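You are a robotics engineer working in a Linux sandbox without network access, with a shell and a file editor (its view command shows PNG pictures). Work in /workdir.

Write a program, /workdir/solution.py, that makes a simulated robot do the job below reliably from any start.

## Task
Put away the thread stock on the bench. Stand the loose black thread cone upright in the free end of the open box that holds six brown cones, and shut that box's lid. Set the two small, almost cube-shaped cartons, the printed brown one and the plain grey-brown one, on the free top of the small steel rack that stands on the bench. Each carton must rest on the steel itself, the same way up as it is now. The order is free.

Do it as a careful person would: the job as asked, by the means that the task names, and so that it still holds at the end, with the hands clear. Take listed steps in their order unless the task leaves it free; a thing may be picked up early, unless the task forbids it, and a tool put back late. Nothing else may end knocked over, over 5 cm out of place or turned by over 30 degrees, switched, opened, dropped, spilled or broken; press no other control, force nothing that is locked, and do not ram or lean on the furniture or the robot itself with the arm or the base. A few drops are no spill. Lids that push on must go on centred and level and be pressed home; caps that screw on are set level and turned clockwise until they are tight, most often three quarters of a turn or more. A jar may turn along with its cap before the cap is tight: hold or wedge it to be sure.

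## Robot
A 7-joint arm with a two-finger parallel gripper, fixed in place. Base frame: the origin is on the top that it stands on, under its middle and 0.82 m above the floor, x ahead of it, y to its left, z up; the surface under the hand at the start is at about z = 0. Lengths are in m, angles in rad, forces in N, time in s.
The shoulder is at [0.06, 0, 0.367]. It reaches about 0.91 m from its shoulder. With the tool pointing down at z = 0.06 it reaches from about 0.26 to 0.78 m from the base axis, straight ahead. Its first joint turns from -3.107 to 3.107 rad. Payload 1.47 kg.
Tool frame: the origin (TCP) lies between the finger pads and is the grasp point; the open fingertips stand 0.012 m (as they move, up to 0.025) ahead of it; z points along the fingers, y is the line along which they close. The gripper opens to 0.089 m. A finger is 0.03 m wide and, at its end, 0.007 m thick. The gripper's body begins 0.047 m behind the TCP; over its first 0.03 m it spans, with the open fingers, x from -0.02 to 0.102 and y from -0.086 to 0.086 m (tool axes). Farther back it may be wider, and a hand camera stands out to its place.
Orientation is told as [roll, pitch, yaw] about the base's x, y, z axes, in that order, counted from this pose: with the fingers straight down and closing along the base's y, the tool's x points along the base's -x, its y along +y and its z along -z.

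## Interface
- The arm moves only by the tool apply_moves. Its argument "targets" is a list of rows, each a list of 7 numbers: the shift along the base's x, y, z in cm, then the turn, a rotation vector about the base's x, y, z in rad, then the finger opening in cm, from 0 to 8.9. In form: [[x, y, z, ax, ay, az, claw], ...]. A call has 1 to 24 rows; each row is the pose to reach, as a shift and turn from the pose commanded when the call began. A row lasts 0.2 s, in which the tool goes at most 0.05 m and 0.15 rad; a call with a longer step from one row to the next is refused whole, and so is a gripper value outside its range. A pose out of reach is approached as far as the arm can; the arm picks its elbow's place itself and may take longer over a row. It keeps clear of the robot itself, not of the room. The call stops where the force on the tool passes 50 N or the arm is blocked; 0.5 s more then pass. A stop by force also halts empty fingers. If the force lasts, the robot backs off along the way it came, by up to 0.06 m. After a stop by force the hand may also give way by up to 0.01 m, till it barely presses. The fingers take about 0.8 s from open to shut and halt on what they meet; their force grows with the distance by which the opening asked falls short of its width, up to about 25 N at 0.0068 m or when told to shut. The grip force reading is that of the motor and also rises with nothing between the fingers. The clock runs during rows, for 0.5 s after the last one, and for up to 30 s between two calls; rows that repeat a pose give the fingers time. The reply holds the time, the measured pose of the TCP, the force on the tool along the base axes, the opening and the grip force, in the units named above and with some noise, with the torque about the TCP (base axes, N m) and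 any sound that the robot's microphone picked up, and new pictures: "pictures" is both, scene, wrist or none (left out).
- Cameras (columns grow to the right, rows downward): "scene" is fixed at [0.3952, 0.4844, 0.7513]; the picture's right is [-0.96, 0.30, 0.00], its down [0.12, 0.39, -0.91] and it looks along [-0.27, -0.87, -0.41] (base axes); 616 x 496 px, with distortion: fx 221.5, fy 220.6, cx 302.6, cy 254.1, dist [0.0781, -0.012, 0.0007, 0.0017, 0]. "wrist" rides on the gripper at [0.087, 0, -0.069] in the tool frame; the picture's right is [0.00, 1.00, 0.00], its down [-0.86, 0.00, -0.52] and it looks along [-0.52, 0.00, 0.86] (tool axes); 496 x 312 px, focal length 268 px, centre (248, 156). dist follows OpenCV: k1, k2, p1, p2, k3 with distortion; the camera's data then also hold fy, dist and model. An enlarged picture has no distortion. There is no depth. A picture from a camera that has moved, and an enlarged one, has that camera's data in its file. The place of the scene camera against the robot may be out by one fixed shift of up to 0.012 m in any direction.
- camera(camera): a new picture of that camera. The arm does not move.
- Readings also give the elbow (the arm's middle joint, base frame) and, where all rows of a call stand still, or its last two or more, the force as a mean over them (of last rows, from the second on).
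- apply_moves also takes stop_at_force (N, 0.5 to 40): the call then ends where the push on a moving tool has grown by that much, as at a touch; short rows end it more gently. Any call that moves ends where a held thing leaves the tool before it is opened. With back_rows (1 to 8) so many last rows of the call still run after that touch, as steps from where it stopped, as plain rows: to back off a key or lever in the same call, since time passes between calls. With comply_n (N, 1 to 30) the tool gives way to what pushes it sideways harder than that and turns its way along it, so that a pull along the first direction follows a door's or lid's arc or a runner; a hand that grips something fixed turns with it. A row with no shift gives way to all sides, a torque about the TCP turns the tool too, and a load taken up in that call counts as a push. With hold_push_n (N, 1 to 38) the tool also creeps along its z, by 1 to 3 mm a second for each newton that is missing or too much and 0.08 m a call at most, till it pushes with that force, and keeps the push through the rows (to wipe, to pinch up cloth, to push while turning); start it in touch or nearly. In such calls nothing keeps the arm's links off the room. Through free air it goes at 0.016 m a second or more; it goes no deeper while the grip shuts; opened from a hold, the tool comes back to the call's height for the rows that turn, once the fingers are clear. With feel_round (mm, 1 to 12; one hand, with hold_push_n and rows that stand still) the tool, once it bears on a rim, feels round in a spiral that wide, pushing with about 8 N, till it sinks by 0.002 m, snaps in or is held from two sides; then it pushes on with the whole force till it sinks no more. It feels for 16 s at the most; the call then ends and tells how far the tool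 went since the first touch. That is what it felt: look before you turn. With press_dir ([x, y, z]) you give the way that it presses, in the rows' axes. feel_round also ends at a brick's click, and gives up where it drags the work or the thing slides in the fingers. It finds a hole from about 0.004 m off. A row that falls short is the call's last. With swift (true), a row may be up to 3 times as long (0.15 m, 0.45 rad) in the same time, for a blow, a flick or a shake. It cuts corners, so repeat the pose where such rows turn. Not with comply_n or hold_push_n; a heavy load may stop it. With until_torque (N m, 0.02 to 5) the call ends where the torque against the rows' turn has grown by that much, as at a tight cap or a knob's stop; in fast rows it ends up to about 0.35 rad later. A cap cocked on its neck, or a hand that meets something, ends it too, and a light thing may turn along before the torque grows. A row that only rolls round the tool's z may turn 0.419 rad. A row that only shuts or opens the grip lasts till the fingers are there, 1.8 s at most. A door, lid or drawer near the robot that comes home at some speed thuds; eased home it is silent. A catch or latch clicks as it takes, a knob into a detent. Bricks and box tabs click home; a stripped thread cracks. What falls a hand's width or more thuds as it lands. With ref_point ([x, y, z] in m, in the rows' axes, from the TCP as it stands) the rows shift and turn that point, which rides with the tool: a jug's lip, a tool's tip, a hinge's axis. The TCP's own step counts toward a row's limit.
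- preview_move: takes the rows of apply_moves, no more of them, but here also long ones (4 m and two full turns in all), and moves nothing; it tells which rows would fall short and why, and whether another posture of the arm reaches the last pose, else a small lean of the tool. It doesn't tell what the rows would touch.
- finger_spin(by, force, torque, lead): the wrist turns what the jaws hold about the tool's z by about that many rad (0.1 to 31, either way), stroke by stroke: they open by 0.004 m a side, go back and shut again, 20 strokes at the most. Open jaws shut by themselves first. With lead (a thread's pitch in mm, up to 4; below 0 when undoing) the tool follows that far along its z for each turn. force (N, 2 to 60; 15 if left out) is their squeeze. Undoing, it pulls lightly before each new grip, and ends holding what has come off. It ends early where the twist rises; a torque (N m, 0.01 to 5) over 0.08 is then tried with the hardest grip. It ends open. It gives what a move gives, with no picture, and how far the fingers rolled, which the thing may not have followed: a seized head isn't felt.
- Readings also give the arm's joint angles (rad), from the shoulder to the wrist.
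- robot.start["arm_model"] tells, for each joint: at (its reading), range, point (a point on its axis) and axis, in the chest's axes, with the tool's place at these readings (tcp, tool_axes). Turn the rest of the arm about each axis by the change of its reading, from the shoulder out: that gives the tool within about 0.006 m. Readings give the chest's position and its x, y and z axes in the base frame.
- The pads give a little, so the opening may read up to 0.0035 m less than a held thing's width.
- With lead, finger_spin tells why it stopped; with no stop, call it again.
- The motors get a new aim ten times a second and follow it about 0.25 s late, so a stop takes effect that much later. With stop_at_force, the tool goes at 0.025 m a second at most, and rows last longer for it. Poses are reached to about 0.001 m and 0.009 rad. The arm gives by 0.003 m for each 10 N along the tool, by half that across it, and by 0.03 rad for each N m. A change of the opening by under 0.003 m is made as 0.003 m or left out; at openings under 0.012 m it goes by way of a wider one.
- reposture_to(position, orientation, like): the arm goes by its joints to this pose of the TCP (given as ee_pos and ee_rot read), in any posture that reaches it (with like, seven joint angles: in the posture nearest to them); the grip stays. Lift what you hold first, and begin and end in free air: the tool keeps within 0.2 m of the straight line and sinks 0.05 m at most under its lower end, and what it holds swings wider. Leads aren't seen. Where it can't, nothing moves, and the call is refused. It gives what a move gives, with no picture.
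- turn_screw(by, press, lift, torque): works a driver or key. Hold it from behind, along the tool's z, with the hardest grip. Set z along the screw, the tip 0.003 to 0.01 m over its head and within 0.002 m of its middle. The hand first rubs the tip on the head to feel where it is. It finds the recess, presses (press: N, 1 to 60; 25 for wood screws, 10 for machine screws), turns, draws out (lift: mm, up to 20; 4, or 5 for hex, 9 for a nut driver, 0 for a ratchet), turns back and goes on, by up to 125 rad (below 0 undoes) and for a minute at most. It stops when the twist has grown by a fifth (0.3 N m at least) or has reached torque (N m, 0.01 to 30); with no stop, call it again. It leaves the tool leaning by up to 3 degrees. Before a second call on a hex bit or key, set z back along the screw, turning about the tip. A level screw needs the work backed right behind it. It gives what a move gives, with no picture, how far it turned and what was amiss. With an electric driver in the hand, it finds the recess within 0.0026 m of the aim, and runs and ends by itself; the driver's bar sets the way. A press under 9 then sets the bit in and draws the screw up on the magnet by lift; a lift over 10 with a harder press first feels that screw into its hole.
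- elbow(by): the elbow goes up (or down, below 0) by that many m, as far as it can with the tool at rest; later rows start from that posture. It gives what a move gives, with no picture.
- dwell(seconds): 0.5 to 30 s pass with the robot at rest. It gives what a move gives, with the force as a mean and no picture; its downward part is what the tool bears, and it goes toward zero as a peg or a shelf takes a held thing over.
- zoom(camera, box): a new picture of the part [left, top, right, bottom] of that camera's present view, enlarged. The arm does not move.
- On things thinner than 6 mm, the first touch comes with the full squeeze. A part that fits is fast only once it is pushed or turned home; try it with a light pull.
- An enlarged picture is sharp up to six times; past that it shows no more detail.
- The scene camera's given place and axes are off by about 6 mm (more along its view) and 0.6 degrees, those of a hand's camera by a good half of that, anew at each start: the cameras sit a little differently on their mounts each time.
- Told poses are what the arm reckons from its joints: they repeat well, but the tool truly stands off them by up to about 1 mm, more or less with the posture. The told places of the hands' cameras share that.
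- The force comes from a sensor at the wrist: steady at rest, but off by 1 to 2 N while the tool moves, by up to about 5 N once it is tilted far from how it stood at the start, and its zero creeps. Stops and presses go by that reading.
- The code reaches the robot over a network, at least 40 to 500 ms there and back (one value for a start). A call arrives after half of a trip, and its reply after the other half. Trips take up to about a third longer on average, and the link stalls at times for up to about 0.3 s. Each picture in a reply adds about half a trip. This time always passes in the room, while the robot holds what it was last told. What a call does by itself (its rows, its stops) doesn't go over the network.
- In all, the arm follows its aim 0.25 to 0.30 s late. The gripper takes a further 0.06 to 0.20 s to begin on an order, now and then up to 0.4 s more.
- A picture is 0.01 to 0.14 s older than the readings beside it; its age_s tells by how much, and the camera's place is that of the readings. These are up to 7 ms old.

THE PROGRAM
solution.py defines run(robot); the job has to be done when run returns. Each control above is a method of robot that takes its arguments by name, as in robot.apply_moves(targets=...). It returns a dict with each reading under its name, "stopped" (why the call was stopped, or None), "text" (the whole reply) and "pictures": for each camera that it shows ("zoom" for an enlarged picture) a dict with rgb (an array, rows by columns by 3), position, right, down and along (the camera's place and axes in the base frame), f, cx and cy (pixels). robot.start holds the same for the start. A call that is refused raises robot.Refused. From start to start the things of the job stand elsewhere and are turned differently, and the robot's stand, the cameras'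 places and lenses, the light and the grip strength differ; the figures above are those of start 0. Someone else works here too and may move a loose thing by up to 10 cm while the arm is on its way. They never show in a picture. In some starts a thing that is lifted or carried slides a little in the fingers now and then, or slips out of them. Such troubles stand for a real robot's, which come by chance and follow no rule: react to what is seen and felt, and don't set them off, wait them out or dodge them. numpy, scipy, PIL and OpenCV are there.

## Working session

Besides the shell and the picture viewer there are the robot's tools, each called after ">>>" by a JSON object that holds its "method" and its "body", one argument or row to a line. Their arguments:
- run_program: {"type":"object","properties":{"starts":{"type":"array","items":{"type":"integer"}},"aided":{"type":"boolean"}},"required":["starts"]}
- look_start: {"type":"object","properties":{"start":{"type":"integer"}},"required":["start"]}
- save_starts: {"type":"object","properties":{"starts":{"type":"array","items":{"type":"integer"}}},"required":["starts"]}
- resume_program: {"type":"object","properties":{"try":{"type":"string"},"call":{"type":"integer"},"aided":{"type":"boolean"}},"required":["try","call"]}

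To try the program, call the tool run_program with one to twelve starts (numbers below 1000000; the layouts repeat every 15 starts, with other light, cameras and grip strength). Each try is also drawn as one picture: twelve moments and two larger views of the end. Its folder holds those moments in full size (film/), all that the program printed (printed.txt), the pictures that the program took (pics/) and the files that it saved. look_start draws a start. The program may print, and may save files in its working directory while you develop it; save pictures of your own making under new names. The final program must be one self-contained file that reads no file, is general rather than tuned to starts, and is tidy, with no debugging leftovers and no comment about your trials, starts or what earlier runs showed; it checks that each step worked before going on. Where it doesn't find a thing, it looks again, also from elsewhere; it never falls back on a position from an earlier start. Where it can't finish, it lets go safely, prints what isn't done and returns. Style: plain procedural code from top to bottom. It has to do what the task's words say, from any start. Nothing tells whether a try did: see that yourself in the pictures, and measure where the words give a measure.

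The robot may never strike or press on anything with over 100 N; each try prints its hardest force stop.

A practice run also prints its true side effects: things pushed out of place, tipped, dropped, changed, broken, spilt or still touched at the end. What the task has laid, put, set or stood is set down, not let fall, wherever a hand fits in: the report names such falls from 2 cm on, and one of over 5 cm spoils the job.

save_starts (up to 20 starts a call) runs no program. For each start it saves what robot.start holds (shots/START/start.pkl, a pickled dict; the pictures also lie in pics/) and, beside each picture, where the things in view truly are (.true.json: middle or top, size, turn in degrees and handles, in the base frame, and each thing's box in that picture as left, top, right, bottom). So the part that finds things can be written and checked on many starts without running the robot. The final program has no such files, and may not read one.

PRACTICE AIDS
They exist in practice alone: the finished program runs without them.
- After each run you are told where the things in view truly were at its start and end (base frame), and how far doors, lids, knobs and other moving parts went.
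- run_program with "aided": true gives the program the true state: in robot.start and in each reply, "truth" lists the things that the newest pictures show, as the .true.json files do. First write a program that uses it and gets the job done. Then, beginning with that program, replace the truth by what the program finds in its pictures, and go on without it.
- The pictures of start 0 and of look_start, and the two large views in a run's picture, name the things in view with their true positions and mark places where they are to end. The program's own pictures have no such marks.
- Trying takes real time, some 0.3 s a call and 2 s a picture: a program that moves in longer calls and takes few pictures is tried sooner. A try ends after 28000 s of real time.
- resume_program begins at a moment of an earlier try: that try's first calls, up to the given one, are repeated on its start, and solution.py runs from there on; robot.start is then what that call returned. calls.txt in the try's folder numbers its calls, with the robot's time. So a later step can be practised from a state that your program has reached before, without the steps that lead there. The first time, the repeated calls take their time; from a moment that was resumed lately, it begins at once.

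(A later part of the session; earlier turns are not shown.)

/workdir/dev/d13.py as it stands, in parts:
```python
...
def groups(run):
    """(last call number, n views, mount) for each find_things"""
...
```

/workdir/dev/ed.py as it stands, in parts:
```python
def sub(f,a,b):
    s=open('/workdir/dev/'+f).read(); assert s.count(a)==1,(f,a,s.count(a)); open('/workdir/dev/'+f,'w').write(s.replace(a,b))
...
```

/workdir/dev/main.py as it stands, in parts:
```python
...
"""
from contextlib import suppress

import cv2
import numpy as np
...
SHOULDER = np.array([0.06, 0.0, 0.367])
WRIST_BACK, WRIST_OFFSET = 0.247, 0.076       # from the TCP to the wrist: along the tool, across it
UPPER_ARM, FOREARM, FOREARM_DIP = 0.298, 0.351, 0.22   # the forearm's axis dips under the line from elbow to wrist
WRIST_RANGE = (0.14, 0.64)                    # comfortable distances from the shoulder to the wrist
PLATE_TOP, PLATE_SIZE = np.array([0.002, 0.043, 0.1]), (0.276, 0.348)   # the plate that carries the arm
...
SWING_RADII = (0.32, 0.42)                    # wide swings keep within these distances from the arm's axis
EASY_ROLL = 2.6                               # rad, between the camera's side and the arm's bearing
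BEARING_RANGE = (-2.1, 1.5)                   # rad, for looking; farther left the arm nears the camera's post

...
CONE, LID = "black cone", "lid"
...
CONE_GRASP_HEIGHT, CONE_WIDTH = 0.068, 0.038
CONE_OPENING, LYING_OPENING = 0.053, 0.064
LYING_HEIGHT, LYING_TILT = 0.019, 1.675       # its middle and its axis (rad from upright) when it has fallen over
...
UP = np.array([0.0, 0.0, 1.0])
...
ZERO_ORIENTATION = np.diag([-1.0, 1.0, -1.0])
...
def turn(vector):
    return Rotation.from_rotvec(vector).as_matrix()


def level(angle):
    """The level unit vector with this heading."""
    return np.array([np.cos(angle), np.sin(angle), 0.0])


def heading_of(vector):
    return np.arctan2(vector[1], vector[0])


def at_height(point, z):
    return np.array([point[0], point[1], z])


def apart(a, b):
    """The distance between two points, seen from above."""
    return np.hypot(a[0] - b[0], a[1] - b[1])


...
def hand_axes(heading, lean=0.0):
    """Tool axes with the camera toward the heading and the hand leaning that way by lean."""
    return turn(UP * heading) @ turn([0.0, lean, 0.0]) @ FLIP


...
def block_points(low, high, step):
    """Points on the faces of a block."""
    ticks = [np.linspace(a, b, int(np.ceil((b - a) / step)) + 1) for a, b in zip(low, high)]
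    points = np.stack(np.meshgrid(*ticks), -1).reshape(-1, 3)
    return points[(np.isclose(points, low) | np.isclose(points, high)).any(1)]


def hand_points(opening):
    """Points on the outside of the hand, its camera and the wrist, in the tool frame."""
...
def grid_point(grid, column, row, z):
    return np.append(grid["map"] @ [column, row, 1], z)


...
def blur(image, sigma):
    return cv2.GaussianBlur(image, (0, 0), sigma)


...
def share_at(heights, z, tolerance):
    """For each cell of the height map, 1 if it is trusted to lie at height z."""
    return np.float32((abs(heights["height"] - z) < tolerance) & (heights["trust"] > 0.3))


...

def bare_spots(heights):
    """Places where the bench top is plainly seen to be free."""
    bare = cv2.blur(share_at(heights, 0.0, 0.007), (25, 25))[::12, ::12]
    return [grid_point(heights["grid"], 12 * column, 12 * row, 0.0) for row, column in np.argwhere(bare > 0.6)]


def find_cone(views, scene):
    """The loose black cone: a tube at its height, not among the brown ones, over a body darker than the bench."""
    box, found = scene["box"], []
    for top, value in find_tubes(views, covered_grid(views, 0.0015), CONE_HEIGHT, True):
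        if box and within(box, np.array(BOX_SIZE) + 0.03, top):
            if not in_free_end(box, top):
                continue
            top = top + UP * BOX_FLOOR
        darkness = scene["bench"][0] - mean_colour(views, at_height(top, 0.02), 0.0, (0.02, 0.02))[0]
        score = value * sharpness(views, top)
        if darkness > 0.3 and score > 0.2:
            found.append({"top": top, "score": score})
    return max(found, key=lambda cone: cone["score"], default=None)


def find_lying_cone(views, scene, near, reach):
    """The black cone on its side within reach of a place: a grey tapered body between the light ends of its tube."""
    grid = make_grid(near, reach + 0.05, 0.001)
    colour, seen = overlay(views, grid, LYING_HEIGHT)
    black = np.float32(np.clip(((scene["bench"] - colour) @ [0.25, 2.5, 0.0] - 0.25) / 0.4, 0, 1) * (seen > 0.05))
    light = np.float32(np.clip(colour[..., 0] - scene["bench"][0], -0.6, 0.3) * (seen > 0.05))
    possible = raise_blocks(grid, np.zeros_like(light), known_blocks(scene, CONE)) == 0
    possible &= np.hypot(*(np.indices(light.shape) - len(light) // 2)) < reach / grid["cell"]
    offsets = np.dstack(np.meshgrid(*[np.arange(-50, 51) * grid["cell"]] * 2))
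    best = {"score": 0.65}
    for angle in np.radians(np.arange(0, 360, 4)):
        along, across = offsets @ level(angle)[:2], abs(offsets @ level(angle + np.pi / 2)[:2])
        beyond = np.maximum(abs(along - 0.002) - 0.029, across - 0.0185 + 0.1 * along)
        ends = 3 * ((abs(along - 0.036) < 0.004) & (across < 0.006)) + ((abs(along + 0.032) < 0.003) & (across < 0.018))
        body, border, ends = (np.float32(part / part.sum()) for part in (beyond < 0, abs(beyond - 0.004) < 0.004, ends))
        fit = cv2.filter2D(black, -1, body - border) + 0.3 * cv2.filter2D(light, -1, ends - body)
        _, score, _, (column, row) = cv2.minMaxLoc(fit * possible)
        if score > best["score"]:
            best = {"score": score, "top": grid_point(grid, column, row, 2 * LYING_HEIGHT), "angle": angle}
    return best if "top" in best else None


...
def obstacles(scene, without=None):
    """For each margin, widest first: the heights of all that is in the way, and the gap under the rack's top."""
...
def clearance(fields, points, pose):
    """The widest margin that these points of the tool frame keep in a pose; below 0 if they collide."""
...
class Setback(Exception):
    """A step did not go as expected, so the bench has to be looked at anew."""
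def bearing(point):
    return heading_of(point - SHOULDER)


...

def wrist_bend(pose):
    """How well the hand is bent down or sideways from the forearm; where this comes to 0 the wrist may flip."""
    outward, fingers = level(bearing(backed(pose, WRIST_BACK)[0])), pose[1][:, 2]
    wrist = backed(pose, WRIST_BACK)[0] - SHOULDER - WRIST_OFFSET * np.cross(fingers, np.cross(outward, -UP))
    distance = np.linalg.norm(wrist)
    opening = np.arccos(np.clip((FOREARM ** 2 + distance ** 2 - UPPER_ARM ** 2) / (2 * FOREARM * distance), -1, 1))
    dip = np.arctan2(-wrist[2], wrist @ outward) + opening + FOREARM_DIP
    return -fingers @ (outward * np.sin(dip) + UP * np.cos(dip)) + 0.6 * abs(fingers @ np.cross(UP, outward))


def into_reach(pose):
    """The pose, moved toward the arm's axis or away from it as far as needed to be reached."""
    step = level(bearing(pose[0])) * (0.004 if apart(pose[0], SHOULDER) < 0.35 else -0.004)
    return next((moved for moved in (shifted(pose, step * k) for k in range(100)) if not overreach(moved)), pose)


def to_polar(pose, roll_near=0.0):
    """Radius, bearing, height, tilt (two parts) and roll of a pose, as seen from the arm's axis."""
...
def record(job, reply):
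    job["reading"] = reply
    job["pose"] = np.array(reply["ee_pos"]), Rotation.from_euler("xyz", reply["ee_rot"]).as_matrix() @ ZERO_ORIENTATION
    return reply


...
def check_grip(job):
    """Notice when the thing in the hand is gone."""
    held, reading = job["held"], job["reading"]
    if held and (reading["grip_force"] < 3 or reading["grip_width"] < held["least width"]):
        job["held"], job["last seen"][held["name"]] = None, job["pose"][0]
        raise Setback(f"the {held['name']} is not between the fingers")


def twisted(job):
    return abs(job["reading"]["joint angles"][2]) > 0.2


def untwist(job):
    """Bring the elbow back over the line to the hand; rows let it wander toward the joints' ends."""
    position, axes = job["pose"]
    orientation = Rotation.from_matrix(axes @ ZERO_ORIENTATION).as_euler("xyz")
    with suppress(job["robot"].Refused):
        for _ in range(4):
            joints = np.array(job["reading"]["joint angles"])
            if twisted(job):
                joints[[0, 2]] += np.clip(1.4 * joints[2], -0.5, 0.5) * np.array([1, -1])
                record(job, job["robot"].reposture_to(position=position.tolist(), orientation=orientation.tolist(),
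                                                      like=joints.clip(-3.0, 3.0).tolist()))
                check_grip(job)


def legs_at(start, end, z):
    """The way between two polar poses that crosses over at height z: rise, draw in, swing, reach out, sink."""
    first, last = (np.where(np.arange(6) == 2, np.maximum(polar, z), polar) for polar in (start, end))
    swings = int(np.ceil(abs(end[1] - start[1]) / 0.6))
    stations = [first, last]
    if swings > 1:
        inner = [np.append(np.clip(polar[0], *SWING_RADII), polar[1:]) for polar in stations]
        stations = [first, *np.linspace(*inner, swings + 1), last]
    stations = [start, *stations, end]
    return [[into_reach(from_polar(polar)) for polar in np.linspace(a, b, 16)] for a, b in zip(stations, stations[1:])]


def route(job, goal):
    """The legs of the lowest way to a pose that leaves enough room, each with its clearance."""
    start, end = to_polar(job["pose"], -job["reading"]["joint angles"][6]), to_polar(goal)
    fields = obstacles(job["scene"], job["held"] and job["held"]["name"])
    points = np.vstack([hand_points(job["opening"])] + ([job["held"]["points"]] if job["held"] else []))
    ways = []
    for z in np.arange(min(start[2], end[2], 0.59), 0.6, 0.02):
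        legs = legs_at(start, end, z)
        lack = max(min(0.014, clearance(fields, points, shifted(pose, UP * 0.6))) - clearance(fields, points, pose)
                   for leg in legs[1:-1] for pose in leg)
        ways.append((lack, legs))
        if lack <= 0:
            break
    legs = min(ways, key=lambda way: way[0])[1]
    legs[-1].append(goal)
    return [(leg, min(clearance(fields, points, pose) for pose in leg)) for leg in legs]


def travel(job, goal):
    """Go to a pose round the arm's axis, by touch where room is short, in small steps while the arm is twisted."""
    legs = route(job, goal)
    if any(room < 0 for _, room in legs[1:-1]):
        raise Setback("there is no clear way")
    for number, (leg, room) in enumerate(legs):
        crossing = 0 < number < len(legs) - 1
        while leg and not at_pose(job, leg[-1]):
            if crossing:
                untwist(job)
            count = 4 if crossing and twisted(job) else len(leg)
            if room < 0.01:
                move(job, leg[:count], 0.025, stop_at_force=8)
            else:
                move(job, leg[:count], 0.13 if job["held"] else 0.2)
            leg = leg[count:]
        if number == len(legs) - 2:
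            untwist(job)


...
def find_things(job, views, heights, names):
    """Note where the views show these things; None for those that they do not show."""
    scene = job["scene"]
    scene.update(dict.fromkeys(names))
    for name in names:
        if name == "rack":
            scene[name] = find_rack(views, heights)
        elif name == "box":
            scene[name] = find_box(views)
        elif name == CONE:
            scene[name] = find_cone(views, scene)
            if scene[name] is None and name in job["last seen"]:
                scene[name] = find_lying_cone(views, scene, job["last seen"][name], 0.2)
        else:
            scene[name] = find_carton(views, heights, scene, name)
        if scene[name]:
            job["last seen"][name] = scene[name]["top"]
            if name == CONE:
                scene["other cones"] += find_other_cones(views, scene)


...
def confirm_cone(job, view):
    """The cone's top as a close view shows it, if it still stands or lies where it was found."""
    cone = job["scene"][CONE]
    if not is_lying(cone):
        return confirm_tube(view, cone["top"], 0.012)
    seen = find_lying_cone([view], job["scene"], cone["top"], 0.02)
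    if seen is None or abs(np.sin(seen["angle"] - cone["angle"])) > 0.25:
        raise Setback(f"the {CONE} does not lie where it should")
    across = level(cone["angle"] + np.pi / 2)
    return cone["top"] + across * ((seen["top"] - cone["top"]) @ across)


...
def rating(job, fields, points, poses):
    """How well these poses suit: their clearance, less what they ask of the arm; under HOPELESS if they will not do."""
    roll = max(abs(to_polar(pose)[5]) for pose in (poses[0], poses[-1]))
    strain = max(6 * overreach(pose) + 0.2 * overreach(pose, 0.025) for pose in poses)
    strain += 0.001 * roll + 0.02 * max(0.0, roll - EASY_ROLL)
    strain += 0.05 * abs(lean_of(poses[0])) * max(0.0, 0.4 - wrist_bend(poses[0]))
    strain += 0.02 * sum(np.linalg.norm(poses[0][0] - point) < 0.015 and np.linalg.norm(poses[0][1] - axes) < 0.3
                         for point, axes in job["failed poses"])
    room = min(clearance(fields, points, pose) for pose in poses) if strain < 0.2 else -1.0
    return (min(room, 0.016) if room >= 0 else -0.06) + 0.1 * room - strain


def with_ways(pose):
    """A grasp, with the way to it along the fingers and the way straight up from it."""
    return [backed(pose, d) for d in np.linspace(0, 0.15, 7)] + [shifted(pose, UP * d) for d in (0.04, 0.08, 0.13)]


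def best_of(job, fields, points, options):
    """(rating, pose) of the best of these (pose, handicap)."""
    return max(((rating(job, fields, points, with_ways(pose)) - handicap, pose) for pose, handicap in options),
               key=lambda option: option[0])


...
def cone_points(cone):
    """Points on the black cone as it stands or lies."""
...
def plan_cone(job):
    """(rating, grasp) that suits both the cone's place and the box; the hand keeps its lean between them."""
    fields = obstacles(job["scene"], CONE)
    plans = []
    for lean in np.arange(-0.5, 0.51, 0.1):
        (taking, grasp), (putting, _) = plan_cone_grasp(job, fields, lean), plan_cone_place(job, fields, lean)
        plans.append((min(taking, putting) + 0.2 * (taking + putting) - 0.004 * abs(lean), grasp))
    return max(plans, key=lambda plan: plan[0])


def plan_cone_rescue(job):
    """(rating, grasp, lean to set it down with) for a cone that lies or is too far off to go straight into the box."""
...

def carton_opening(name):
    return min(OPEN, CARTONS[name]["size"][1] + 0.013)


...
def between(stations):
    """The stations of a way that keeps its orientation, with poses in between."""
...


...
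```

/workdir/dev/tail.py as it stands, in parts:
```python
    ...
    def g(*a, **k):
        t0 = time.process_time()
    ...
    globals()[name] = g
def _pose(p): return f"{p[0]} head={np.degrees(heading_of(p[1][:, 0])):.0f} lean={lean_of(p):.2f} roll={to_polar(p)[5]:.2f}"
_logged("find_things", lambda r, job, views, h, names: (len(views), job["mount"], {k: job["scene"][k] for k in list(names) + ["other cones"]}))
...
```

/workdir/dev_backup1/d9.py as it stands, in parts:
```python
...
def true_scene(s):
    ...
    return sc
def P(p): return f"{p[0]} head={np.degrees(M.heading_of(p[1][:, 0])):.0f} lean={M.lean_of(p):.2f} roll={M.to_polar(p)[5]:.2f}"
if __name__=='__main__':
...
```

```bash
cd /workdir/dev; python3 - <<'E'
from ed import *
sub('p1.py','''UPPER_ARM, FOREARM, FOREARM_DIP = 0.298, 0.351, 0.22   # the forearm's axis dips under the line from elbow to wrist
''','''UPPER_ARM, FOREARM = 0.298, 0.351             # from the shoulder to the elbow, and on to the wrist
UPPER_ARM_SKEW, FOREARM_SKEW = 0.177, 0.222   # rad, between these lines and the links' axes
''')
sub('p1.py','''EASY_ROLL = 2.6                               # rad, between the camera's side and the arm's bearing
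''','''EASY_ROLL = 2.6                               # rad, of the last joint
''')
sub('p1.py','CONE_OPENING, LYING_OPENING = 0.053, 0.064','CONE_OPENING, LYING_OPENING = 0.053, 0.058')
between('p4.py','def wrist_bend','def into_reach','''def posture(pose):
    """The joint angles that give a pose with the elbow straight over the line to the wrist."""
    x, y, z = pose[1].T
    rolls = np.linspace(-np.pi, np.pi, 241)
    offsets = np.outer(np.cos(rolls), x) - np.outer(np.sin(rolls), y)
    wrists = pose[0] - WRIST_BACK * z - WRIST_OFFSET * offsets - SHOULDER
    bearings, distances = np.arctan2(wrists[:, 1], wrists[:, 0]), np.linalg.norm(wrists, axis=1)
    rise, sink = (np.arccos(np.clip((a ** 2 + distances ** 2 - b ** 2) / (2 * a * distances), -1, 1))
                  for a, b in ((UPPER_ARM, FOREARM), (FOREARM, UPPER_ARM)))
    elevations = np.arcsin(wrists[:, 2] / distances)
    shoulders, slopes = np.pi / 2 - UPPER_ARM_SKEW - elevations - rise, elevations - sink - FOREARM_SKEW
    forearms = np.column_stack([np.cos(slopes) * np.cos(bearings), np.cos(slopes) * np.sin(bearings), np.sin(slopes)])
    hinges, lefts = np.cross(offsets, z), np.column_stack([-np.sin(bearings), np.cos(bearings), 0 * bearings])
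    twists = np.arctan2((np.cross(lefts, hinges) * forearms).sum(1), (lefts * hinges).sum(1))
    bends = np.arctan2((forearms * offsets).sum(1), forearms @ z)
    k = np.argmin(abs((forearms * hinges).sum(1)) + 0.03 * abs(twists) + 0.1 * np.maximum(-bends, 0))
    return np.array([bearings[k], shoulders[k], 0.0, np.pi / 2 - shoulders[k] - slopes[k], twists[k], bends[k], rolls[k]])


''')
between('p4.py','def untwist','def legs_at','''def untwist(job):
    """Bring the elbow back over the line to the hand; rows let it wander toward the joints' ends."""
    position, axes = job["pose"]
    orientation, aim = Rotation.from_matrix(axes @ ZERO_ORIENTATION).as_euler("xyz"), posture(job["pose"])
    before = np.inf
    with suppress(job["robot"].Refused):
        while twisted(job) and abs(job["reading"]["joint angles"][2]) < before - 0.05:
            joints = np.array(job["reading"]["joint angles"])
            before, like = abs(joints[2]), joints + (aim - joints) * min(1.0, 0.6 / abs(aim - joints).max())
            record(job, job["robot"].reposture_to(position=position.tolist(), orientation=orientation.tolist(),
                                                  like=like.clip(-3.0, 3.0).tolist()))
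            check_grip(job)


''')
sub('p4.py','''    start, end = to_polar(job["pose"], -job["reading"]["joint angles"][6]), to_polar(goal)
''','''    start, end = to_polar(job["pose"], -job["reading"]["joint angles"][6]), to_polar(goal, -posture(goal)[6])
''')
sub('p4.py','''by touch where room is short, in small steps while the arm is twisted."""''','''by touch where room is short, in small steps while the arm twists or the hand tilts."""''')
sub('p4.py','''            count = 4 if crossing and twisted(job) else len(leg)
''','''            tilts = np.linalg.norm(leg[-1][1][:, 2] - job["pose"][1][:, 2]) > 0.5
            count = 4 if crossing and (tilts or twisted(job)) else len(leg)
''')
sub('p5.py','''    roll = max(abs(to_polar(pose)[5]) for pose in (poses[0], poses[-1]))
''','''    twist, bend, roll = posture(poses[0])[4:]
''')
between('p5.py','    strain += 0.001 * roll','    strain += 0.02 * sum','''    strain += 0.001 * abs(roll) + 0.02 * max(0.0, abs(roll) - EASY_ROLL) + 0.02 * max(0.0, abs(twist) - 1.6)
    strain += 0.05 * np.hypot(*poses[0][1][:2, 2]) * max(0.0, 0.4 - bend)
''')
between('p5.py','''    plans = []
    for side in (1, -1):
        for lean in np.arange(-1.15''','def carton_opening','''    plans, axis = [], level(cone["angle"])
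    fingers = np.vstack([hand_points(CONE_WIDTH), hand_points(LYING_OPENING)])
    for side, lean, cant in product((1, -1), np.arange(-1.05, 0.66, 0.1), (0.0, -0.15, 0.15, -0.25, 0.25, -0.35, 0.35)):
        axes, up = turn(axis * cant) @ hand_axes(heading_of(side * axis), lean), turn(axis * cant) @ UP
        above = (0.0045 - (fingers @ axes[2]).min() - LYING_HEIGHT) / up[2]
        grasp = at_height(cone["top"], LYING_HEIGHT) + up * above, axes
        score = rating(job, fields, hand_points(LYING_OPENING), with_ways(grasp)) - 0.02 * abs(cant) - 0.004 * abs(lean)
        upright = lean - side * LYING_TILT
        release = np.clip(upright, -1.0, 0.6)
        if above < 0.023:
            rights = abs(upright - release) < 0.15
            plans.append((score + 0.015 * rights, grasp, release if rights else lean))
    return max(plans, key=lambda plan: plan[0])


def plan_cone_parking(job, lean):
    """A pose with this lean that sets the held cone on a wide bare part of the bench, within easy reach."""
    scene = job["scene"]
    z = -(job["held"]["own points"] @ hand_axes(0.0, lean)[2]).min()
    spots = sorted(((0.3 * apart(spot, scene["box"]["top"]) - room, spot) for spot, room in scene["bare spots"]
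                    if 0.4 < apart(spot, SHOULDER) < 0.62 and BEARING_RANGE[0] < bearing(spot) < BEARING_RANGE[1]),
                   key=lambda spot: spot[0])
    if not spots:
        raise Setback("there is no bare spot on the bench")
    around = block_points((-0.05, -0.05, 0.03 - z), (0.05, 0.05, 0.05 - z), 0.02) @ hand_axes(0.0, lean)
    return best_of(job, obstacles(scene, CONE), np.vstack([hand_points(LYING_OPENING), around]),
                   [((at_height(spot, z), hand_axes(heading, lean)), 0.02 * handicap)
                    for handicap, spot in spots[:16] for heading in np.radians(np.arange(0, 360, 20))])[1]


''')
between('p3.py','def bare_spots','def find_cone','''def bare_spots(heights):
    """Places where the bench top is plainly seen to be free, each with the share of free top farther round it."""
    near, wide = (cv2.blur(share_at(heights, 0.0, 0.007), (size, size))[::12, ::12] for size in (25, 65))
    return [(grid_point(heights["grid"], 12 * column, 12 * row, 0.0), wide[row, column])
            for row, column in np.argwhere(near > 0.6)]


''')
sub('p1.py','from contextlib import suppress\n','from contextlib import suppress\nfrom itertools import product\n')
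sub('p3.py','def find_lying_cone(views, scene, near, reach):','def find_lying_cone(views, scene, near, reach, least):')
sub('p3.py','best = {"score": 0.65}','best = {"score": least}')
sub('p5.py','job["last seen"][name], 0.2)','job["last seen"][name], 0.2, 0.65)')
sub('p5.py','cone["top"], 0.02)\n    if seen','cone["top"], 0.02, 0.4)\n    if seen')
sub('tail.py','roll={to_polar(p)[5]:.2f}"','J={posture(p)[4:].round(2)}"')
sub('d9.py','roll={M.to_polar(p)[5]:.2f}"','J={M.posture(p)[4:].round(2)}"')
E
sh build.sh; cd ..; cat > dev/d16.py <<'E'
import sys,re; sys.path.insert(0,'dev')
from d2 import *
from main import *
import ast
np.set_printoptions(precision=2,suppress=True)
E=[]
for run in ('016_start30','015_start31','015_start33','015_start37','011_start3','011_start25'):
    for l in open(f'runs/{run}/log.txt'):
        m=re.match(r'  \[(\d+)\].*pos=(\[.*?\]) rot=(\[.*?\]).*J=(\[.*?\])',l)
        if m:
            p,r,J=(np.array(ast.literal_eval(x)) for x in m.groups()[1:])
            pose=p,Rotation.from_euler('xyz',r).as_matrix()@ZERO_ORIENTATION
            if abs(J[2])<0.03:
                e=abs(posture(pose)-J).max(); E.append(e)
                if e>0.25: print(run,m[1],J,posture(pose))
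print(len(E),np.percentile(E,[50,90,99])); t=time.time(); [posture(pose) for _ in range(100)]; print((time.time()-t)*10,'ms')
E
python3 dev/d16.py | tail -12; python3 dev/d10.py
cat > dev/d17.py <<'E'
import sys; sys.path.insert(0,'dev')
from d9 import *
from main import *
for s in (0,3,7):
  sc=true_scene(s); c0=sc[CONE]['top']; print('==',s)
  for a in np.radians(np.arange(0,360,30)):
    c=c0+level(a)*0.06; sc[CONE]={'top':at_height(c,0.038),'angle':a+np.pi}
    job={'scene':sc,'failed poses':[]}
    if clearance(obstacles(sc,CONE),cone_points(sc[CONE])+UP*0.004,(np.zeros(3),np.eye(3)))<0: continue
    t=time.time(); r,g,l=plan_cone_rescue(job); print(round(np.degrees(a)),round(r,4),P(g),'cant %.2f'%np.arcsin(g[1][2,1]),round(l,2),round(time.time()-t,1))
E
python3 dev/d17.py
```

```text
1382 main.py
190 [0.02 0.03 0.04]
0.3648829460144043 ms
== 0
 cone 0.0062 [ 0.55  -0.12   0.068] head=-60 lean=-0.00 J=[-0.    0.47  0.81]
  print 0.0177 [ 0.163 -0.221  0.075] head=-49 lean=-0.00 J=[ 0.01  0.07 -0.29] [0. 0. 0.] 0.0 | [ 0.12  -0.528  0.345] head=0 lean=-0.00 J=[ 0.    1.2  -1.47] 1.5
  plain 0.0025 [ 0.04 -0.22  0.06] head=-90 lean=-0.00 J=[-0.02 -0.05 -0.08] [0. 0. 0.] 0.0 | [ 0.12  -0.406  0.33 ] head=0 lean=-0.00 J=[-0.01  1.1  -1.41] 2.8
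== 3
 cone 0.0022 [0.12  0.75  0.068] head=-120 lean=0.20 J=[-0.11  0.89 -2.62]
  print 0.0186 [0.22  0.41  0.075] head=90 lean=-0.00 J=[-0.01  0.37 -0.37] [-0.  0.  0.] 0.0 | [0.528 0.32  0.345] head=90 lean=-0.00 J=[-0.    1.24 -0.97] 1.3
  plain 0.0117 [0.205 0.272 0.06 ] head=149 lean=-0.20 J=[ 0.94  0.25 -2.41] [-0.  0.  0.] 0.0 | [0.406 0.32  0.33 ] head=90 lean=-0.20 J=[ 0.19  0.94 -0.99] 1.5
== 7
 cone 0.002 [0.12  0.25  0.068] head=90 lean=-0.00 J=[ 0.    0.06 -0.24]
  print -0.0028 [ 0.234 -0.1    0.075] head=164 lean=-0.10 J=[-0.13  0.19  3.01] [-0.  0.  0.] 0.01 | [ 0.528 -0.17   0.345] head=-90 lean=-0.10 J=[-0.11  1.13  1.31] 2.7
  plain 0.0167 [ 0.21 -0.24  0.06] head=171 lean=-0.00 J=[0.01 0.06 2.28] [-0.  0.  0.] 0.0 | [ 0.406 -0.18   0.33 ] head=-90 lean=-0.00 J=[-0.   1.1  1.1] 1.5
  print -0.0063 [0.278 0.36  0.075] head=90 lean=-0.00 J=[ 0.01  0.34 -0.55] [-0.04  0.    0.  ] 0.01 | [0.528 0.31  0.345] head=90 lean=-0.00 J=[ 0.    1.24 -0.99] 4.4
== 0
30 0.0169 [ 0.602 -0.09   0.033] head=-150 lean=0.55 J=[1.61 0.35 0.89] cant 0.00 -1.0 2.0
60 0.0109 [ 0.576 -0.065  0.039] head=-111 lean=0.53 J=[1.65 0.44 0.26] cant -0.25 -1.0 2.0
90 0.0051 [ 0.55  -0.06   0.029] head=-90 lean=0.05 J=[0.14 0.39 1.31] cant 0.00 0.05 1.8
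120 0.0115 [ 0.524 -0.065  0.039] head=-69 lean=0.53 J=[0.25 1.22 0.71] cant 0.25 -1.0 1.1
150 0.0077 [ 0.495 -0.094  0.039] head=-21 lean=0.53 J=[ 0.33  1.11 -0.13] cant -0.25 -1.0 1.1
180 0.0141 [ 0.49  -0.117  0.037] head=-5 lean=0.54 J=[-0.24  1.12  0.05] cant 0.15 -1.0 1.1
210 0.0186 [ 0.498 -0.15   0.033] head=30 lean=0.65 J=[-0.43  1.15 -0.39] cant 0.00 -1.0 1.2
== 3
120 0.0128 [0.09  0.802 0.033] head=-60 lean=0.65 J=[0.77 0.52 1.94] cant 0.00 -1.0 0.9
150 0.0098 [0.065 0.776 0.039] head=-21 lean=0.53 J=[0.8  0.56 1.34] cant -0.25 -1.0 0.9
180 -0.0036 [0.06  0.746 0.035] head=1 lean=0.05 J=[0.09 0.65 1.49] cant -0.25 0.05 0.9
210 0.0036 [0.068 0.72  0.033] head=30 lean=-0.35 J=[-0.45  0.78  1.41] cant 0.00 -0.35 0.9
240 0.0054 [0.09  0.698 0.031] head=60 lean=-0.15 J=[-0.11  0.69  0.58] cant 0.00 -0.15 1.0
270 0.0063 [0.12  0.69  0.029] head=90 lean=-0.05 J=[-0.    0.83 -0.08] cant 0.00 -0.05 1.0
300 -0.0007 [0.148 0.697 0.033] head=120 lean=0.05 J=[-0.19  0.9  -0.5 ] cant 0.15 0.05 1.0
== 7
120 -0.002 [0.086 0.3   0.037] head=116 lean=0.24 J=[-0.97  0.41  0.45] cant 0.25 0.25 1.6
150 -0.0006 [0.068 0.28  0.033] head=150 lean=0.65 J=[-0.67  0.78 -0.18] cant 0.00 0.65 1.9
180 -0.0483 [0.06  0.25  0.033] head=-0 lean=0.55 J=[1.22 0.57 0.1 ] cant 0.00 -1.0 2.0
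```

```bash
cd /workdir; cat dev/main.py dev/tail.py dev/topple.py > solution.py; cat > dev/sm.py <<'E'
import sys,re,ast,glob
import numpy as np
# summary of runs: setbacks, joint extremes, force stops
for d in sorted(glob.glob(f'/workdir/runs/{sys.argv[1]}*')):
    J=[];n=0;msgs=[];T=0
    for l in open(d+'/log.txt'):
        m=re.match(r'  \[(\d+)\] t=([\d.]+).*J=(\[.*?\])',l)
        if m: n=int(m[1]); T=m[2]; J.append(ast.literal_eval(m[3]))
        elif l[0] not in ' >': msgs.append(f'{n}:{l.strip()[:70]}')
    J=np.array(J); a=abs(J)
    print(d.split('/')[-1],f'calls {n} t={T} |J3|<={a[:,2].max():.2f}@{a[:,2].argmax()} |J5|<={a[:,4].max():.2f}@{a[:,4].argmax()} J6>={J[:,5].min():.2f}@{J[:,5].argmin()} |J7|<={a[:,6].max():.2f}@{a[:,6].argmax()}')
    for x in msgs: print('    ',x)
E
```

```text
(no output)
```

>>> {"method": "run_program", "body": {
  "starts": [30,33,34,35,36],
  "aided": true
}}

```text
start 30: the program ran to its end; ended at 354 s after 164 calls; force stops 0; side effects: none; picture: runs/017_start30/film.png
truly, at the start (base frame, m): thread cone middle [0.55, -0.12, 0.042], turned 90.0 degrees; rack box 4 top [0.48, -0.27, 0.003], turned 90.0 degrees; lid middle [0.48, -0.337, 0.154], turned to 105.0 degrees (shut 0.0, open 130.0); Sitarvik thread box middle [0.163, -0.221, 0.05], turned 41.0 degrees; bench rack shelf top [0.112, -0.49, 0.27], turned 90.0 degrees; grey thread box middle [0.04, -0.22, 0.043], turned 90.0 degrees; lid middle [-0.046, -0.49, 0.366], turned to -0.0 degrees (shut 0.0, open 130.0); Sitarvik box of orange thread middle [-0.041, -0.49, 0.318], turned -180.0 degrees; Sitarvik box of blue thread middle [-0.26, -0.49, 0.318], turned -180.0 degrees
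truly, at the end (base frame, m): thread cone middle [0.406, -0.27, 0.045], turned -46.0 degrees; lid middle [0.48, -0.337, 0.154], turned to 105.0 degrees (shut 0.0, open 130.0); Sitarvik thread box middle [0.163, -0.221, 0.05], turned 41.0 degrees; bench rack shelf top [0.112, -0.49, 0.27], turned 90.0 degrees; grey thread box middle [0.04, -0.22, 0.043], turned 90.0 degrees; thread cone middle [0.48, -0.247, 0.048], turned -85.0 degrees; thread cone middle [0.48, -0.295, 0.048], turned -122.0 degrees; Sitarvik box of brown thread middle [0.48, -0.27, 0.048], turned 90.0 degrees; thread cone middle [0.53, -0.247, 0.048], turned -159.0 degrees; thread cone middle [0.53, -0.295, 0.048], turned 164.0 degrees; thread cone middle [0.581, -0.247, 0.048], turned 127.0 degrees; thread cone middle [0.581, -0.295, 0.048], turned 90.0 degrees; thread cone middle [0.67, -0.24, 0.054], turned -70.0 degrees; thread cone middle [0.66, -0.16, 0.054], turned -120.0 degrees; lid middle [0.7, -0.514, 0.098], turned to -0.0 degrees (shut 0.0, open 130.0)
truly, parts that move: lid turns from 0 (shut) to 130 (open) degrees: 105 at the start, 105 to 105 on the way, 105 at the end; lid turns from 0 (shut) to 130 (open) degrees: -0 at the start, -0 to -0 on the way, -0 at the end; lid turns from 0 (shut) to 130 (open) degrees: -0 at the start, -0 to -0 on the way, -0 at the end; lid turns from 0 (shut) to 130 (open) degrees: 105 at the start, 105 to 105 on the way, 105 at the end; lid turns from 0 (shut) to 130 (open) degrees: -0 at the start, -0 to -0 on the way, -0 at the end; lid turns from 0 (shut) to 130 (open) degrees: -0 at the start, -0 to -0 on the way, -0 at the end; lid turns from 0 (shut) to 130 (open) degrees: -0 at the start, -0 to -0 on the way, -0 at the end; sample drawer slides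 from 0 (shut) to 320 (open) mm: 0 at the start, 0 to 0 on the way, 0 at the end
TOPPLE [-0.3249  0.9458  0.    ]
black cone: toppled for the test
Not done: lid, printed brown carton, plain grey carton

start 33: the program ran to its end; ended at 593 s after 248 calls; force stops 0; side effects: none; picture: runs/017_start33/film.png
truly, at the start (base frame, m): thread cone middle [0.12, 0.75, 0.042], turned 180.0 degrees; rack box 4 top [0.27, 0.68, 0.003], turned 180.0 degrees; lid middle [0.337, 0.68, 0.154], turned to 105.0 degrees (shut 0.0, open 130.0); Sitarvik thread box middle [0.22, 0.41, 0.05], turned 180.0 degrees; bench rack shelf top [0.49, 0.312, 0.27], turned 180.0 degrees; grey thread box middle [0.205, 0.272, 0.043], turned 149.0 degrees
truly, at the end (base frame, m): thread cone middle [0.182, 0.808, 0.042], turned 171.0 degrees; rack box 4 top [0.27, 0.68, 0.003], turned 180.0 degrees; lid middle [0.337, 0.68, 0.154], turned to 105.0 degrees (shut 0.0, open 130.0); Sitarvik thread box middle [0.22, 0.41, 0.05], turned 180.0 degrees; grey thread box middle [0.205, 0.272, 0.043], turned 149.0 degrees
truly, parts that move: lid turns from 0 (shut) to 130 (open) degrees: 105 at the start, 105 to 105 on the way, 105 at the end; lid turns from 0 (shut) to 130 (open) degrees: 105 at the start, 105 to 105 on the way, 105 at the end; lid turns from 0 (shut) to 130 (open) degrees: -0 at the start, -0 to -0 on the way, -0 at the end; lid turns from 0 (shut) to 130 (open) degrees: -0 at the start, -0 to -0 on the way, -0 at the end; lid turns from 0 (shut) to 130 (open) degrees: -0 at the start, -0 to -0 on the way, -0 at the end; lid turns from 0 (shut) to 130 (open) degrees: -0 at the start, -0 to -0 on the way, -0 at the end
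TOPPLE [-0.4407  0.8977  0.    ]
black cone: toppled for the test
black cone: no grasp reaches the black cone
black cone: no grasp reaches the black cone
black cone: no grasp reaches the black cone
black cone: no grasp reaches the black cone
black cone: no grasp reaches the black cone
black cone: no grasp reaches the black cone
black cone: no grasp reaches the black cone
Not done: black cone, lid, printed brown carton, plain grey carton

start 34: the program ran to its end; ended at 435 s after 193 calls; force stops 0; side effects: none; picture: runs/017_start34/film.png
truly, at the start (base frame, m): thread cone middle [0.12, 0.75, 0.042], turned 180.0 degrees; rack box 4 top [0.27, 0.68, 0.003], turned 180.0 degrees; lid middle [0.337, 0.68, 0.154], turned to 105.0 degrees (shut 0.0, open 130.0); Sitarvik thread box middle [0.22, 0.41, 0.05], turned 180.0 degrees; bench rack shelf top [0.49, 0.312, 0.27], turned 180.0 degrees; grey thread box middle [0.204, 0.276, 0.043], turned 155.0 degrees; thread cone middle [0.39, 0.136, 0.318], turned -53.0 degrees; lid middle [0.49, 0.153, 0.366], turned to -0.0 degrees (shut 0.0, open 130.0); Sitarvik box of orange thread middle [0.49, 0.159, 0.318], turned -90.0 degrees
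truly, at the end (base frame, m): thread cone middle [0.272, 0.605, 0.045], turned 42.0 degrees; rack box 4 top [0.27, 0.68, 0.003], turned 180.0 degrees; lid middle [0.337, 0.68, 0.154], turned to 105.0 degrees (shut 0.0, open 130.0); Sitarvik thread box middle [0.22, 0.41, 0.05], turned 180.0 degrees; bench rack shelf top [0.49, 0.312, 0.27], turned 180.0 degrees; grey thread box middle [0.204, 0.276, 0.043], turned 155.0 degrees; thread cone middle [0.247, 0.68, 0.048], turned 5.0 degrees; thread cone middle [0.295, 0.68, 0.048], turned -32.0 degrees; Sitarvik box of brown thread middle [0.27, 0.68, 0.048], turned 180.0 degrees; thread cone middle [0.247, 0.73, 0.048], turned -69.0 degrees; thread cone middle [0.295, 0.73, 0.048], turned -106.0 degrees; thread cone middle [0.247, 0.78, 0.048], turned -143.0 degrees; thread cone middle [0.295, 0.78, 0.048], turned 180.0 degrees; thread cone middle [0.24, 0.87, 0.054], turned 20.0 degrees; thread cone middle [0.16, 0.86, 0.054], turned -30.0 degrees; lid middle [0.515, 0.899, 0.098], turned to -0.0 degrees (shut 0.0, open 130.0)
truly, parts that move: lid turns from 0 (shut) to 130 (open) degrees: 105 at the start, 105 to 105 on the way, 105 at the end; lid turns from 0 (shut) to 130 (open) degrees: -0 at the start, -0 to -0 on the way, -0 at the end; lid turns from 0 (shut) to 130 (open) degrees: -0 at the start, -0 to -0 on the way, -0 at the end; lid turns from 0 (shut) to 130 (open) degrees: -0 at the start, -0 to -0 on the way, -0 at the end; lid turns from 0 (shut) to 130 (open) degrees: 105 at the start, 105 to 105 on the way, 105 at the end; lid turns from 0 (shut) to 130 (open) degrees: -0 at the start, -0 to -0 on the way, -0 at the end; sample drawer slides from 0 (shut) to 320 (open) mm: 0 at the start, 0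 to 0 on the way, 0 at the end; lid turns from 0 (shut) to 130 (open) degrees: -0 at the start, -0 to -0 on the way, -0 at the end
TOPPLE [ 0.0239 -0.9997  0.    ]
black cone: toppled for the test
black cone: the black cone is not between the fingers
Not done: lid, printed brown carton, plain grey carton

start 35: the program ran to its end; ended at 2389 s after 927 calls; force stops 0; side effects: rack box cone tipped; picture: runs/017_start35/film.png
truly, at the start (base frame, m): thread cone middle [0.55, -0.12, 0.042], turned 90.0 degrees; rack box 4 top [0.48, -0.27, 0.003], turned 90.0 degrees; lid middle [0.48, -0.337, 0.154], turned to 105.0 degrees (shut 0.0, open 130.0); Sitarvik thread box middle [0.225, -0.217, 0.05], turned 127.0 degrees; bench rack shelf top [0.112, -0.49, 0.27], turned 90.0 degrees; grey thread box middle [0.04, -0.22, 0.043], turned 90.0 degrees; lid middle [-0.046, -0.49, 0.366], turned to -0.0 degrees (shut 0.0, open 130.0); Sitarvik box of orange thread middle [-0.041, -0.49, 0.318], turned -180.0 degrees
truly, at the end (base frame, m): thread cone middle [0.641, 0.036, 0.019], turned 87.0 degrees; lid middle [0.48, -0.337, 0.154], turned to 105.0 degrees (shut 0.0, open 130.0); Sitarvik thread box middle [0.225, -0.217, 0.05], turned 127.0 degrees; bench rack shelf top [0.112, -0.49, 0.27], turned 90.0 degrees; grey thread box middle [0.04, -0.22, 0.043], turned 90.0 degrees
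truly, parts that move: lid turns from 0 (shut) to 130 (open) degrees: 105 at the start, 105 to 105 on the way, 105 at the end; lid turns from 0 (shut) to 130 (open) degrees: -0 at the start, -0 to -0 on the way, -0 at the end; lid turns from 0 (shut) to 130 (open) degrees: -0 at the start, -0 to -0 on the way, -0 at the end; lid turns from 0 (shut) to 130 (open) degrees: 105 at the start, 105 to 105 on the way, 105 at the end; lid turns from 0 (shut) to 130 (open) degrees: -0 at the start, -0 to -0 on the way, -0 at the end; lid turns from 0 (shut) to 130 (open) degrees: -0 at the start, -0 to -0 on the way, -0 at the end; lid turns from 0 (shut) to 130 (open) degrees: -0 at the start, -0 to -0 on the way, -0 at the end; sample drawer slides from 0 (shut) to 320 (open) mm: 0 at the start, 0 to 0 on the way, 0 at the end
TOPPLE [-0.9437  0.3309  0.    ]
black cone: toppled for the test
black cone: no grasp takes the black cone into the box
black cone: no grasp takes the black cone into the box
black cone: no grasp takes the black cone into the box
black cone: no grasp takes the black cone into the box
black cone: no grasp takes the black cone into the box
black cone: no grasp takes the black cone into the box
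black cone: no grasp takes the black cone into the box
Not done: black cone, lid, printed brown carton, plain grey carton

start 36: the program ran to its end; ended at 332 s after 142 calls; force stops 0; side effects: none; picture: runs/017_start36/film.png
truly, at the start (base frame, m): thread cone middle [0.12, 0.75, 0.042], turned -180.0 degrees; lid middle [0.337, 0.68, 0.154], turned to 105.0 degrees (shut 0.0, open 130.0); Sitarvik thread box middle [0.22, 0.41, 0.05], turned -180.0 degrees; bench rack shelf top [0.49, 0.312, 0.27], turned -180.0 degrees; grey thread box middle [0.201, 0.278, 0.043], turned 8.0 degrees
truly, at the end (base frame, m): thread cone middle [0.271, 0.604, 0.045], turned 5.0 degrees; lid middle [0.337, 0.68, 0.154], turned to 105.0 degrees (shut 0.0, open 130.0); Sitarvik thread box middle [0.22, 0.41, 0.05], turned -180.0 degrees; bench rack shelf top [0.49, 0.312, 0.27], turned -180.0 degrees; grey thread box middle [0.201, 0.278, 0.043], turned 8.0 degrees; thread cone middle [0.247, 0.68, 0.048], turned 5.0 degrees; thread cone middle [0.295, 0.68, 0.048], turned -32.0 degrees; Sitarvik box of brown thread middle [0.27, 0.68, 0.048], turned -180.0 degrees; thread cone middle [0.247, 0.73, 0.048], turned -69.0 degrees; thread cone middle [0.295, 0.73, 0.048], turned -106.0 degrees; thread cone middle [0.247, 0.78, 0.048], turned -143.0 degrees; thread cone middle [0.295, 0.78, 0.048], turned -180.0 degrees; thread cone middle [0.24, 0.87, 0.054], turned 20.0 degrees; thread cone middle [0.16, 0.86, 0.054], turned -30.0 degrees; lid middle [0.514, 0.9, 0.098], turned to -0.0 degrees (shut 0.0, open 130.0)
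truly, parts that move: lid turns from 0 (shut) to 130 (open) degrees: 105 at the start, 105 to 105 on the way, 105 at the end; lid turns from 0 (shut) to 130 (open) degrees: 105 at the start, 105 to 105 on the way, 105 at the end; lid turns from 0 (shut) to 130 (open) degrees: -0 at the start, -0 to -0 on the way, -0 at the end; lid turns from 0 (shut) to 130 (open) degrees: -0 at the start, -0 to -0 on the way, -0 at the end; lid turns from 0 (shut) to 130 (open) degrees: -0 at the start, -0 to -0 on the way, -0 at the end; lid turns from 0 (shut) to 130 (open) degrees: -0 at the start, -0 to -0 on the way, -0 at the end
TOPPLE [-0.8755  0.4833  0.    ]
black cone: toppled for the test
Not done: lid, printed brown carton, plain grey carton
```

```bash
cd /workdir; python3 dev/sm.py 017
```

```text
017_start30 calls 163 t=353.5 |J3|<=0.49@45 |J5|<=1.12@116 J6>=0.37@158 |J7|<=2.55@124
     59:TOPPLE [-0.3249  0.9458  0.    ]
     68:black cone: toppled for the test
     163:Not done: lid, printed brown carton, plain grey carton
017_start33 calls 247 t=592.4 |J3|<=0.55@20 |J5|<=0.59@36 J6>=0.48@53 |J7|<=2.18@36
     50:TOPPLE [-0.4407  0.8977  0.    ]
     55:black cone: toppled for the test
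     85:black cone: no grasp reaches the black cone
     111:black cone: no grasp reaches the black cone
     138:black cone: no grasp reaches the black cone
     164:black cone: no grasp reaches the black cone
     191:black cone: no grasp reaches the black cone
     218:black cone: no grasp reaches the black cone
     244:black cone: no grasp reaches the black cone
     247:Not done: black cone, lid, printed brown carton, plain grey carton
017_start34 calls 192 t=434.7 |J3|<=0.46@26 |J5|<=1.01@150 J6>=-0.07@100 |J7|<=2.71@136
     60:TOPPLE [ 0.0239 -0.9997  0.    ]
     66:black cone: toppled for the test
     104:black cone: the black cone is not between the fingers
     192:Not done: lid, printed brown carton, plain grey carton
017_start35 calls 926 t=2388.4 |J3|<=0.50@59 |J5|<=0.52@926 J6>=0.35@125 |J7|<=2.17@210
     73:TOPPLE [-0.9437  0.3309  0.    ]
     83:black cone: toppled for the test
     202:black cone: no grasp takes the black cone into the box
     318:black cone: no grasp takes the black cone into the box
     435:black cone: no grasp takes the black cone into the box
     563:black cone: no grasp takes the black cone into the box
     676:black cone: no grasp takes the black cone into the box
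     792:black cone: no grasp takes the black cone into the box
     923:black cone: no grasp takes the black cone into the box
     926:Not done: black cone, lid, printed brown carton, plain grey carton
017_start36 calls 141 t=331.7 |J3|<=0.56@19 |J5|<=1.14@82 J6>=0.33@85 |J7|<=2.79@93
     45:TOPPLE [-0.8755  0.4833  0.    ]
     50:black cone: toppled for the test
     141:Not done: lid, printed brown carton, plain grey carton
```

```bash
cd /workdir; for s in 33 35 34; do echo == $s; grep -n "plan_cone\|TRUTH thread\|SETBACK\|confirm_tube" runs/017_start$s/log.txt | sed 's/np.float64//g; s/array//g; s/\(\.[0-9][0-9][0-9]\)[0-9]*/\1/g' | cut -c1-150 | head -26; done
```

```text
== 33
2:      TRUTH thread cone ([0.12, 0.75, 0.042], 180.0, 0, None)
80:      TRUTH thread cone ([0.182, 0.808, 0.042], 171.0, 0, None)
127:> plan_cone (3.7s) ((-0.116), '[0.181 0.807 0.068 ] head=75 lean=-0.50 J=[-0.12  0.55  0.21]')
128:> plan_cone_rescue (0.9s) ((-0.065), '[0.181 0.807 0.068 ] head=105 lean=-0.70 J=[ 0.8   0.39 -1.1 ]', (-0.700))
169:> plan_cone (3.5s) ((-0.117), '[0.181 0.807 0.068 ] head=75 lean=-0.50 J=[-0.12  0.55  0.21]')
170:> plan_cone_rescue (0.7s) ((-0.065), '[0.181 0.807 0.068 ] head=105 lean=-0.70 J=[ 0.8   0.39 -1.1 ]', (-0.700))
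212:> plan_cone (3.7s) ((-0.120), '[0.181 0.807 0.068 ] head=75 lean=-0.50 J=[-0.12  0.55  0.21]')
213:> plan_cone_rescue (0.8s) ((-0.065), '[0.181 0.807 0.068 ] head=105 lean=-0.70 J=[ 0.77  0.39 -1.07]', (-0.700))
254:> plan_cone (3.3s) ((-0.114), '[0.181 0.807 0.068 ] head=75 lean=-0.50 J=[-0.12  0.54  0.21]')
255:> plan_cone_rescue (0.8s) ((-0.065), '[0.181 0.807 0.068 ] head=105 lean=-0.70 J=[ 0.8   0.39 -1.1 ]', (-0.700))
297:> plan_cone (3.9s) ((-0.124), '[0.181 0.808 0.068 ] head=75 lean=-0.50 J=[-0.12  0.56  0.21]')
298:> plan_cone_rescue (0.7s) ((-0.065), '[0.181 0.808 0.068 ] head=105 lean=-0.70 J=[ 0.77  0.39 -1.07]', (-0.700))
340:> plan_cone (3.7s) ((-0.123), '[0.181 0.808 0.068 ] head=75 lean=-0.50 J=[-0.12  0.56  0.21]')
341:> plan_cone_rescue (0.6s) ((-0.065), '[0.181 0.808 0.068 ] head=105 lean=-0.70 J=[ 0.77  0.39 -1.07]', (-0.700))
382:> plan_cone (3.8s) ((-0.114), '[0.180 0.807 0.068 ] head=75 lean=-0.50 J=[-0.12  0.54  0.21]')
383:> plan_cone_rescue (0.9s) ((-0.065), '[0.180 0.807 0.068 ] head=105 lean=-0.70 J=[ 0.8   0.39 -1.1 ]', (-0.700))
== 35
2:      TRUTH thread cone ([0.55, -0.12, 0.042], 90.0, 0, None)
117:      TRUTH thread cone ([0.496, -0.09, 0.019], 58.0, 96, None)
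163:> plan_cone_rescue (1.7s) ((0.006), '[ 0.496 -0.090  0.029] head=-28 lean=0.05 J=[0.05 0.35 0.24]', (0.049))
182:      TRUTH thread cone ([0.497, -0.091, 0.139], 59.0, 96, None)
183:> plan_cone_parking (1.3s) [0.643  0.036 0.029] head=0 lean=0.05 J=[0.01 0.67 0.05]
186:      TRUTH thread cone ([0.643, 0.038, 0.1], 86.0, 96, None)
188:      TRUTH thread cone ([0.643, 0.037, 0.037], 86.0, 96, None)
190:      TRUTH thread cone ([0.644, 0.037, 0.019], 86.0, 96, None)
217:> plan_cone_rescue (1.5s) ((0.006), '[0.644 0.036 0.029] head=-4 lean=0.05 J=[0.   0.67 0.13]', (0.049))
230:      TRUTH thread cone ([0.643, 0.036, 0.139], 86.0, 96, None)
231:> plan_cone_parking (1.1s) [0.643  0.036 0.029] head=0 lean=0.05 J=[0.01 0.67 0.05]
234:      TRUTH thread cone ([0.641, 0.036, 0.099], 89.0, 96, None)
236:      TRUTH thread cone ([0.642, 0.036, 0.037], 89.0, 96, None)
238:      TRUTH thread cone ([0.641, 0.036, 0.019], 89.0, 96, None)
265:> plan_cone_rescue (1.5s) ((0.006), '[0.642 0.036 0.029] head=-0 lean=0.05 J=[0.01 0.67 0.05]', (0.049))
277:      TRUTH thread cone ([0.642, 0.036, 0.139], 88.0, 96, None)
278:> plan_cone_parking (1.1s) [0.643  0.036 0.03  ] head=0 lean=0.05 J=[0.01 0.67 0.05]
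281:      TRUTH thread cone ([0.641, 0.036, 0.099], 88.0, 96, None)
283:      TRUTH thread cone ([0.641, 0.036, 0.038], 88.0, 96, None)
285:      TRUTH thread cone ([0.641, 0.036, 0.019], 88.0, 96, None)
358:> plan_cone_rescue (1.5s) ((0.006), '[0.641  0.036 0.029] head=-0 lean=0.05 J=[0.01 0.66 0.05]', (0.049))
370:      TRUTH thread cone ([0.64, 0.035, 0.139], 88.0, 96, None)
371:> plan_cone_parking (1.1s) [0.643  0.036 0.029] head=0 lean=0.05 J=[0.01 0.67 0.05]
374:      TRUTH thread cone ([0.642, 0.037, 0.098], 88.0, 96, None)
376:      TRUTH thread cone ([0.642, 0.036, 0.036], 88.0, 96, None)
378:      TRUTH thread cone ([0.643, 0.037, 0.019], 88.0, 96, None)
== 34
2:      TRUTH thread cone ([0.12, 0.75, 0.042], 180.0, 0, None)
96:      TRUTH thread cone ([0.111, 0.69, 0.019], 170.0, 96, None)
142:> plan_cone_rescue (1.4s) ((0.007), '[0.109 0.691 0.033] head=-100 lean=0.55 J=[-0.98  0.01 -2.15]', (-1.0))
155:      TRUTH thread cone ([0.112, 0.695, 0.019], 169.0, 96, None)
200:> plan_cone_rescue (1.6s) ((0.007), '[0.111 0.697 0.033] head=-100 lean=0.55 J=[-0.9   0.01 -2.23]', (-1.0))
213:      TRUTH thread cone ([0.112, 0.695, 0.139], 169.0, 96, None)
214:> plan_cone_parking (1.0s) [0.105 0.572 0.043] head=0 lean=-1.00 J=[-1.05  1.24  2.51]
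217:      TRUTH thread cone ([0.106, 0.674, 0.134], 121.0, 90, None)
220:      TRUTH thread cone ([0.111, 0.648, 0.127], 55.0, 81, None)
223:      TRUTH thread cone ([0.119, 0.616, 0.126], -22.0, 52, None)
225:      TRUTH thread cone ([0.121, 0.572, 0.119], -81.0, 9, None)
227:      TRUTH thread cone ([0.122, 0.572, 0.057], -81.0, 9, None)
229:      TRUTH thread cone ([0.12, 0.572, 0.043], -81.0, 9, None)
231:      TRUTH thread cone ([0.114, 0.572, 0.042], -79.0, 0, None)
258:> plan_cone (3.8s) ((0.004), '[0.112 0.571 0.068 ] head=60 lean=-0.00 J=[0.01 0.62 0.42]')
264:> confirm_tube (0.0s) (([0.112, 0.573, 0.083 ]), ([0.    , 0.002, 0.    ]))
267:> confirm_tube (0.0s) (([0.112, 0.573, 0.083 ]), ([0., 0., 0.]))
270:      TRUTH thread cone ([0.112, 0.573, 0.042], -79.0, 1, None)
272:      TRUTH thread cone ([0.112, 0.573, 0.162], -79.0, 1, None)
275:      TRUTH thread cone ([0.112, 0.573, 0.203], -79.0, 0, None)
277:      TRUTH thread cone ([0.272, 0.606, 0.201], 41.0, 1, None)
280:      TRUTH thread cone ([0.271, 0.606, 0.194], 42.0, 1, None)
284:      TRUTH thread cone ([0.272, 0.605, 0.18], 41.0, 1, None)
286:      TRUTH thread cone ([0.271, 0.605, 0.118], 41.0, 1, None)
288:      TRUTH thread cone ([0.272, 0.605, 0.053], 42.0, 0, None)
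290:      TRUTH thread cone ([0.272, 0.605, 0.045], 42.0, 0, None)
```

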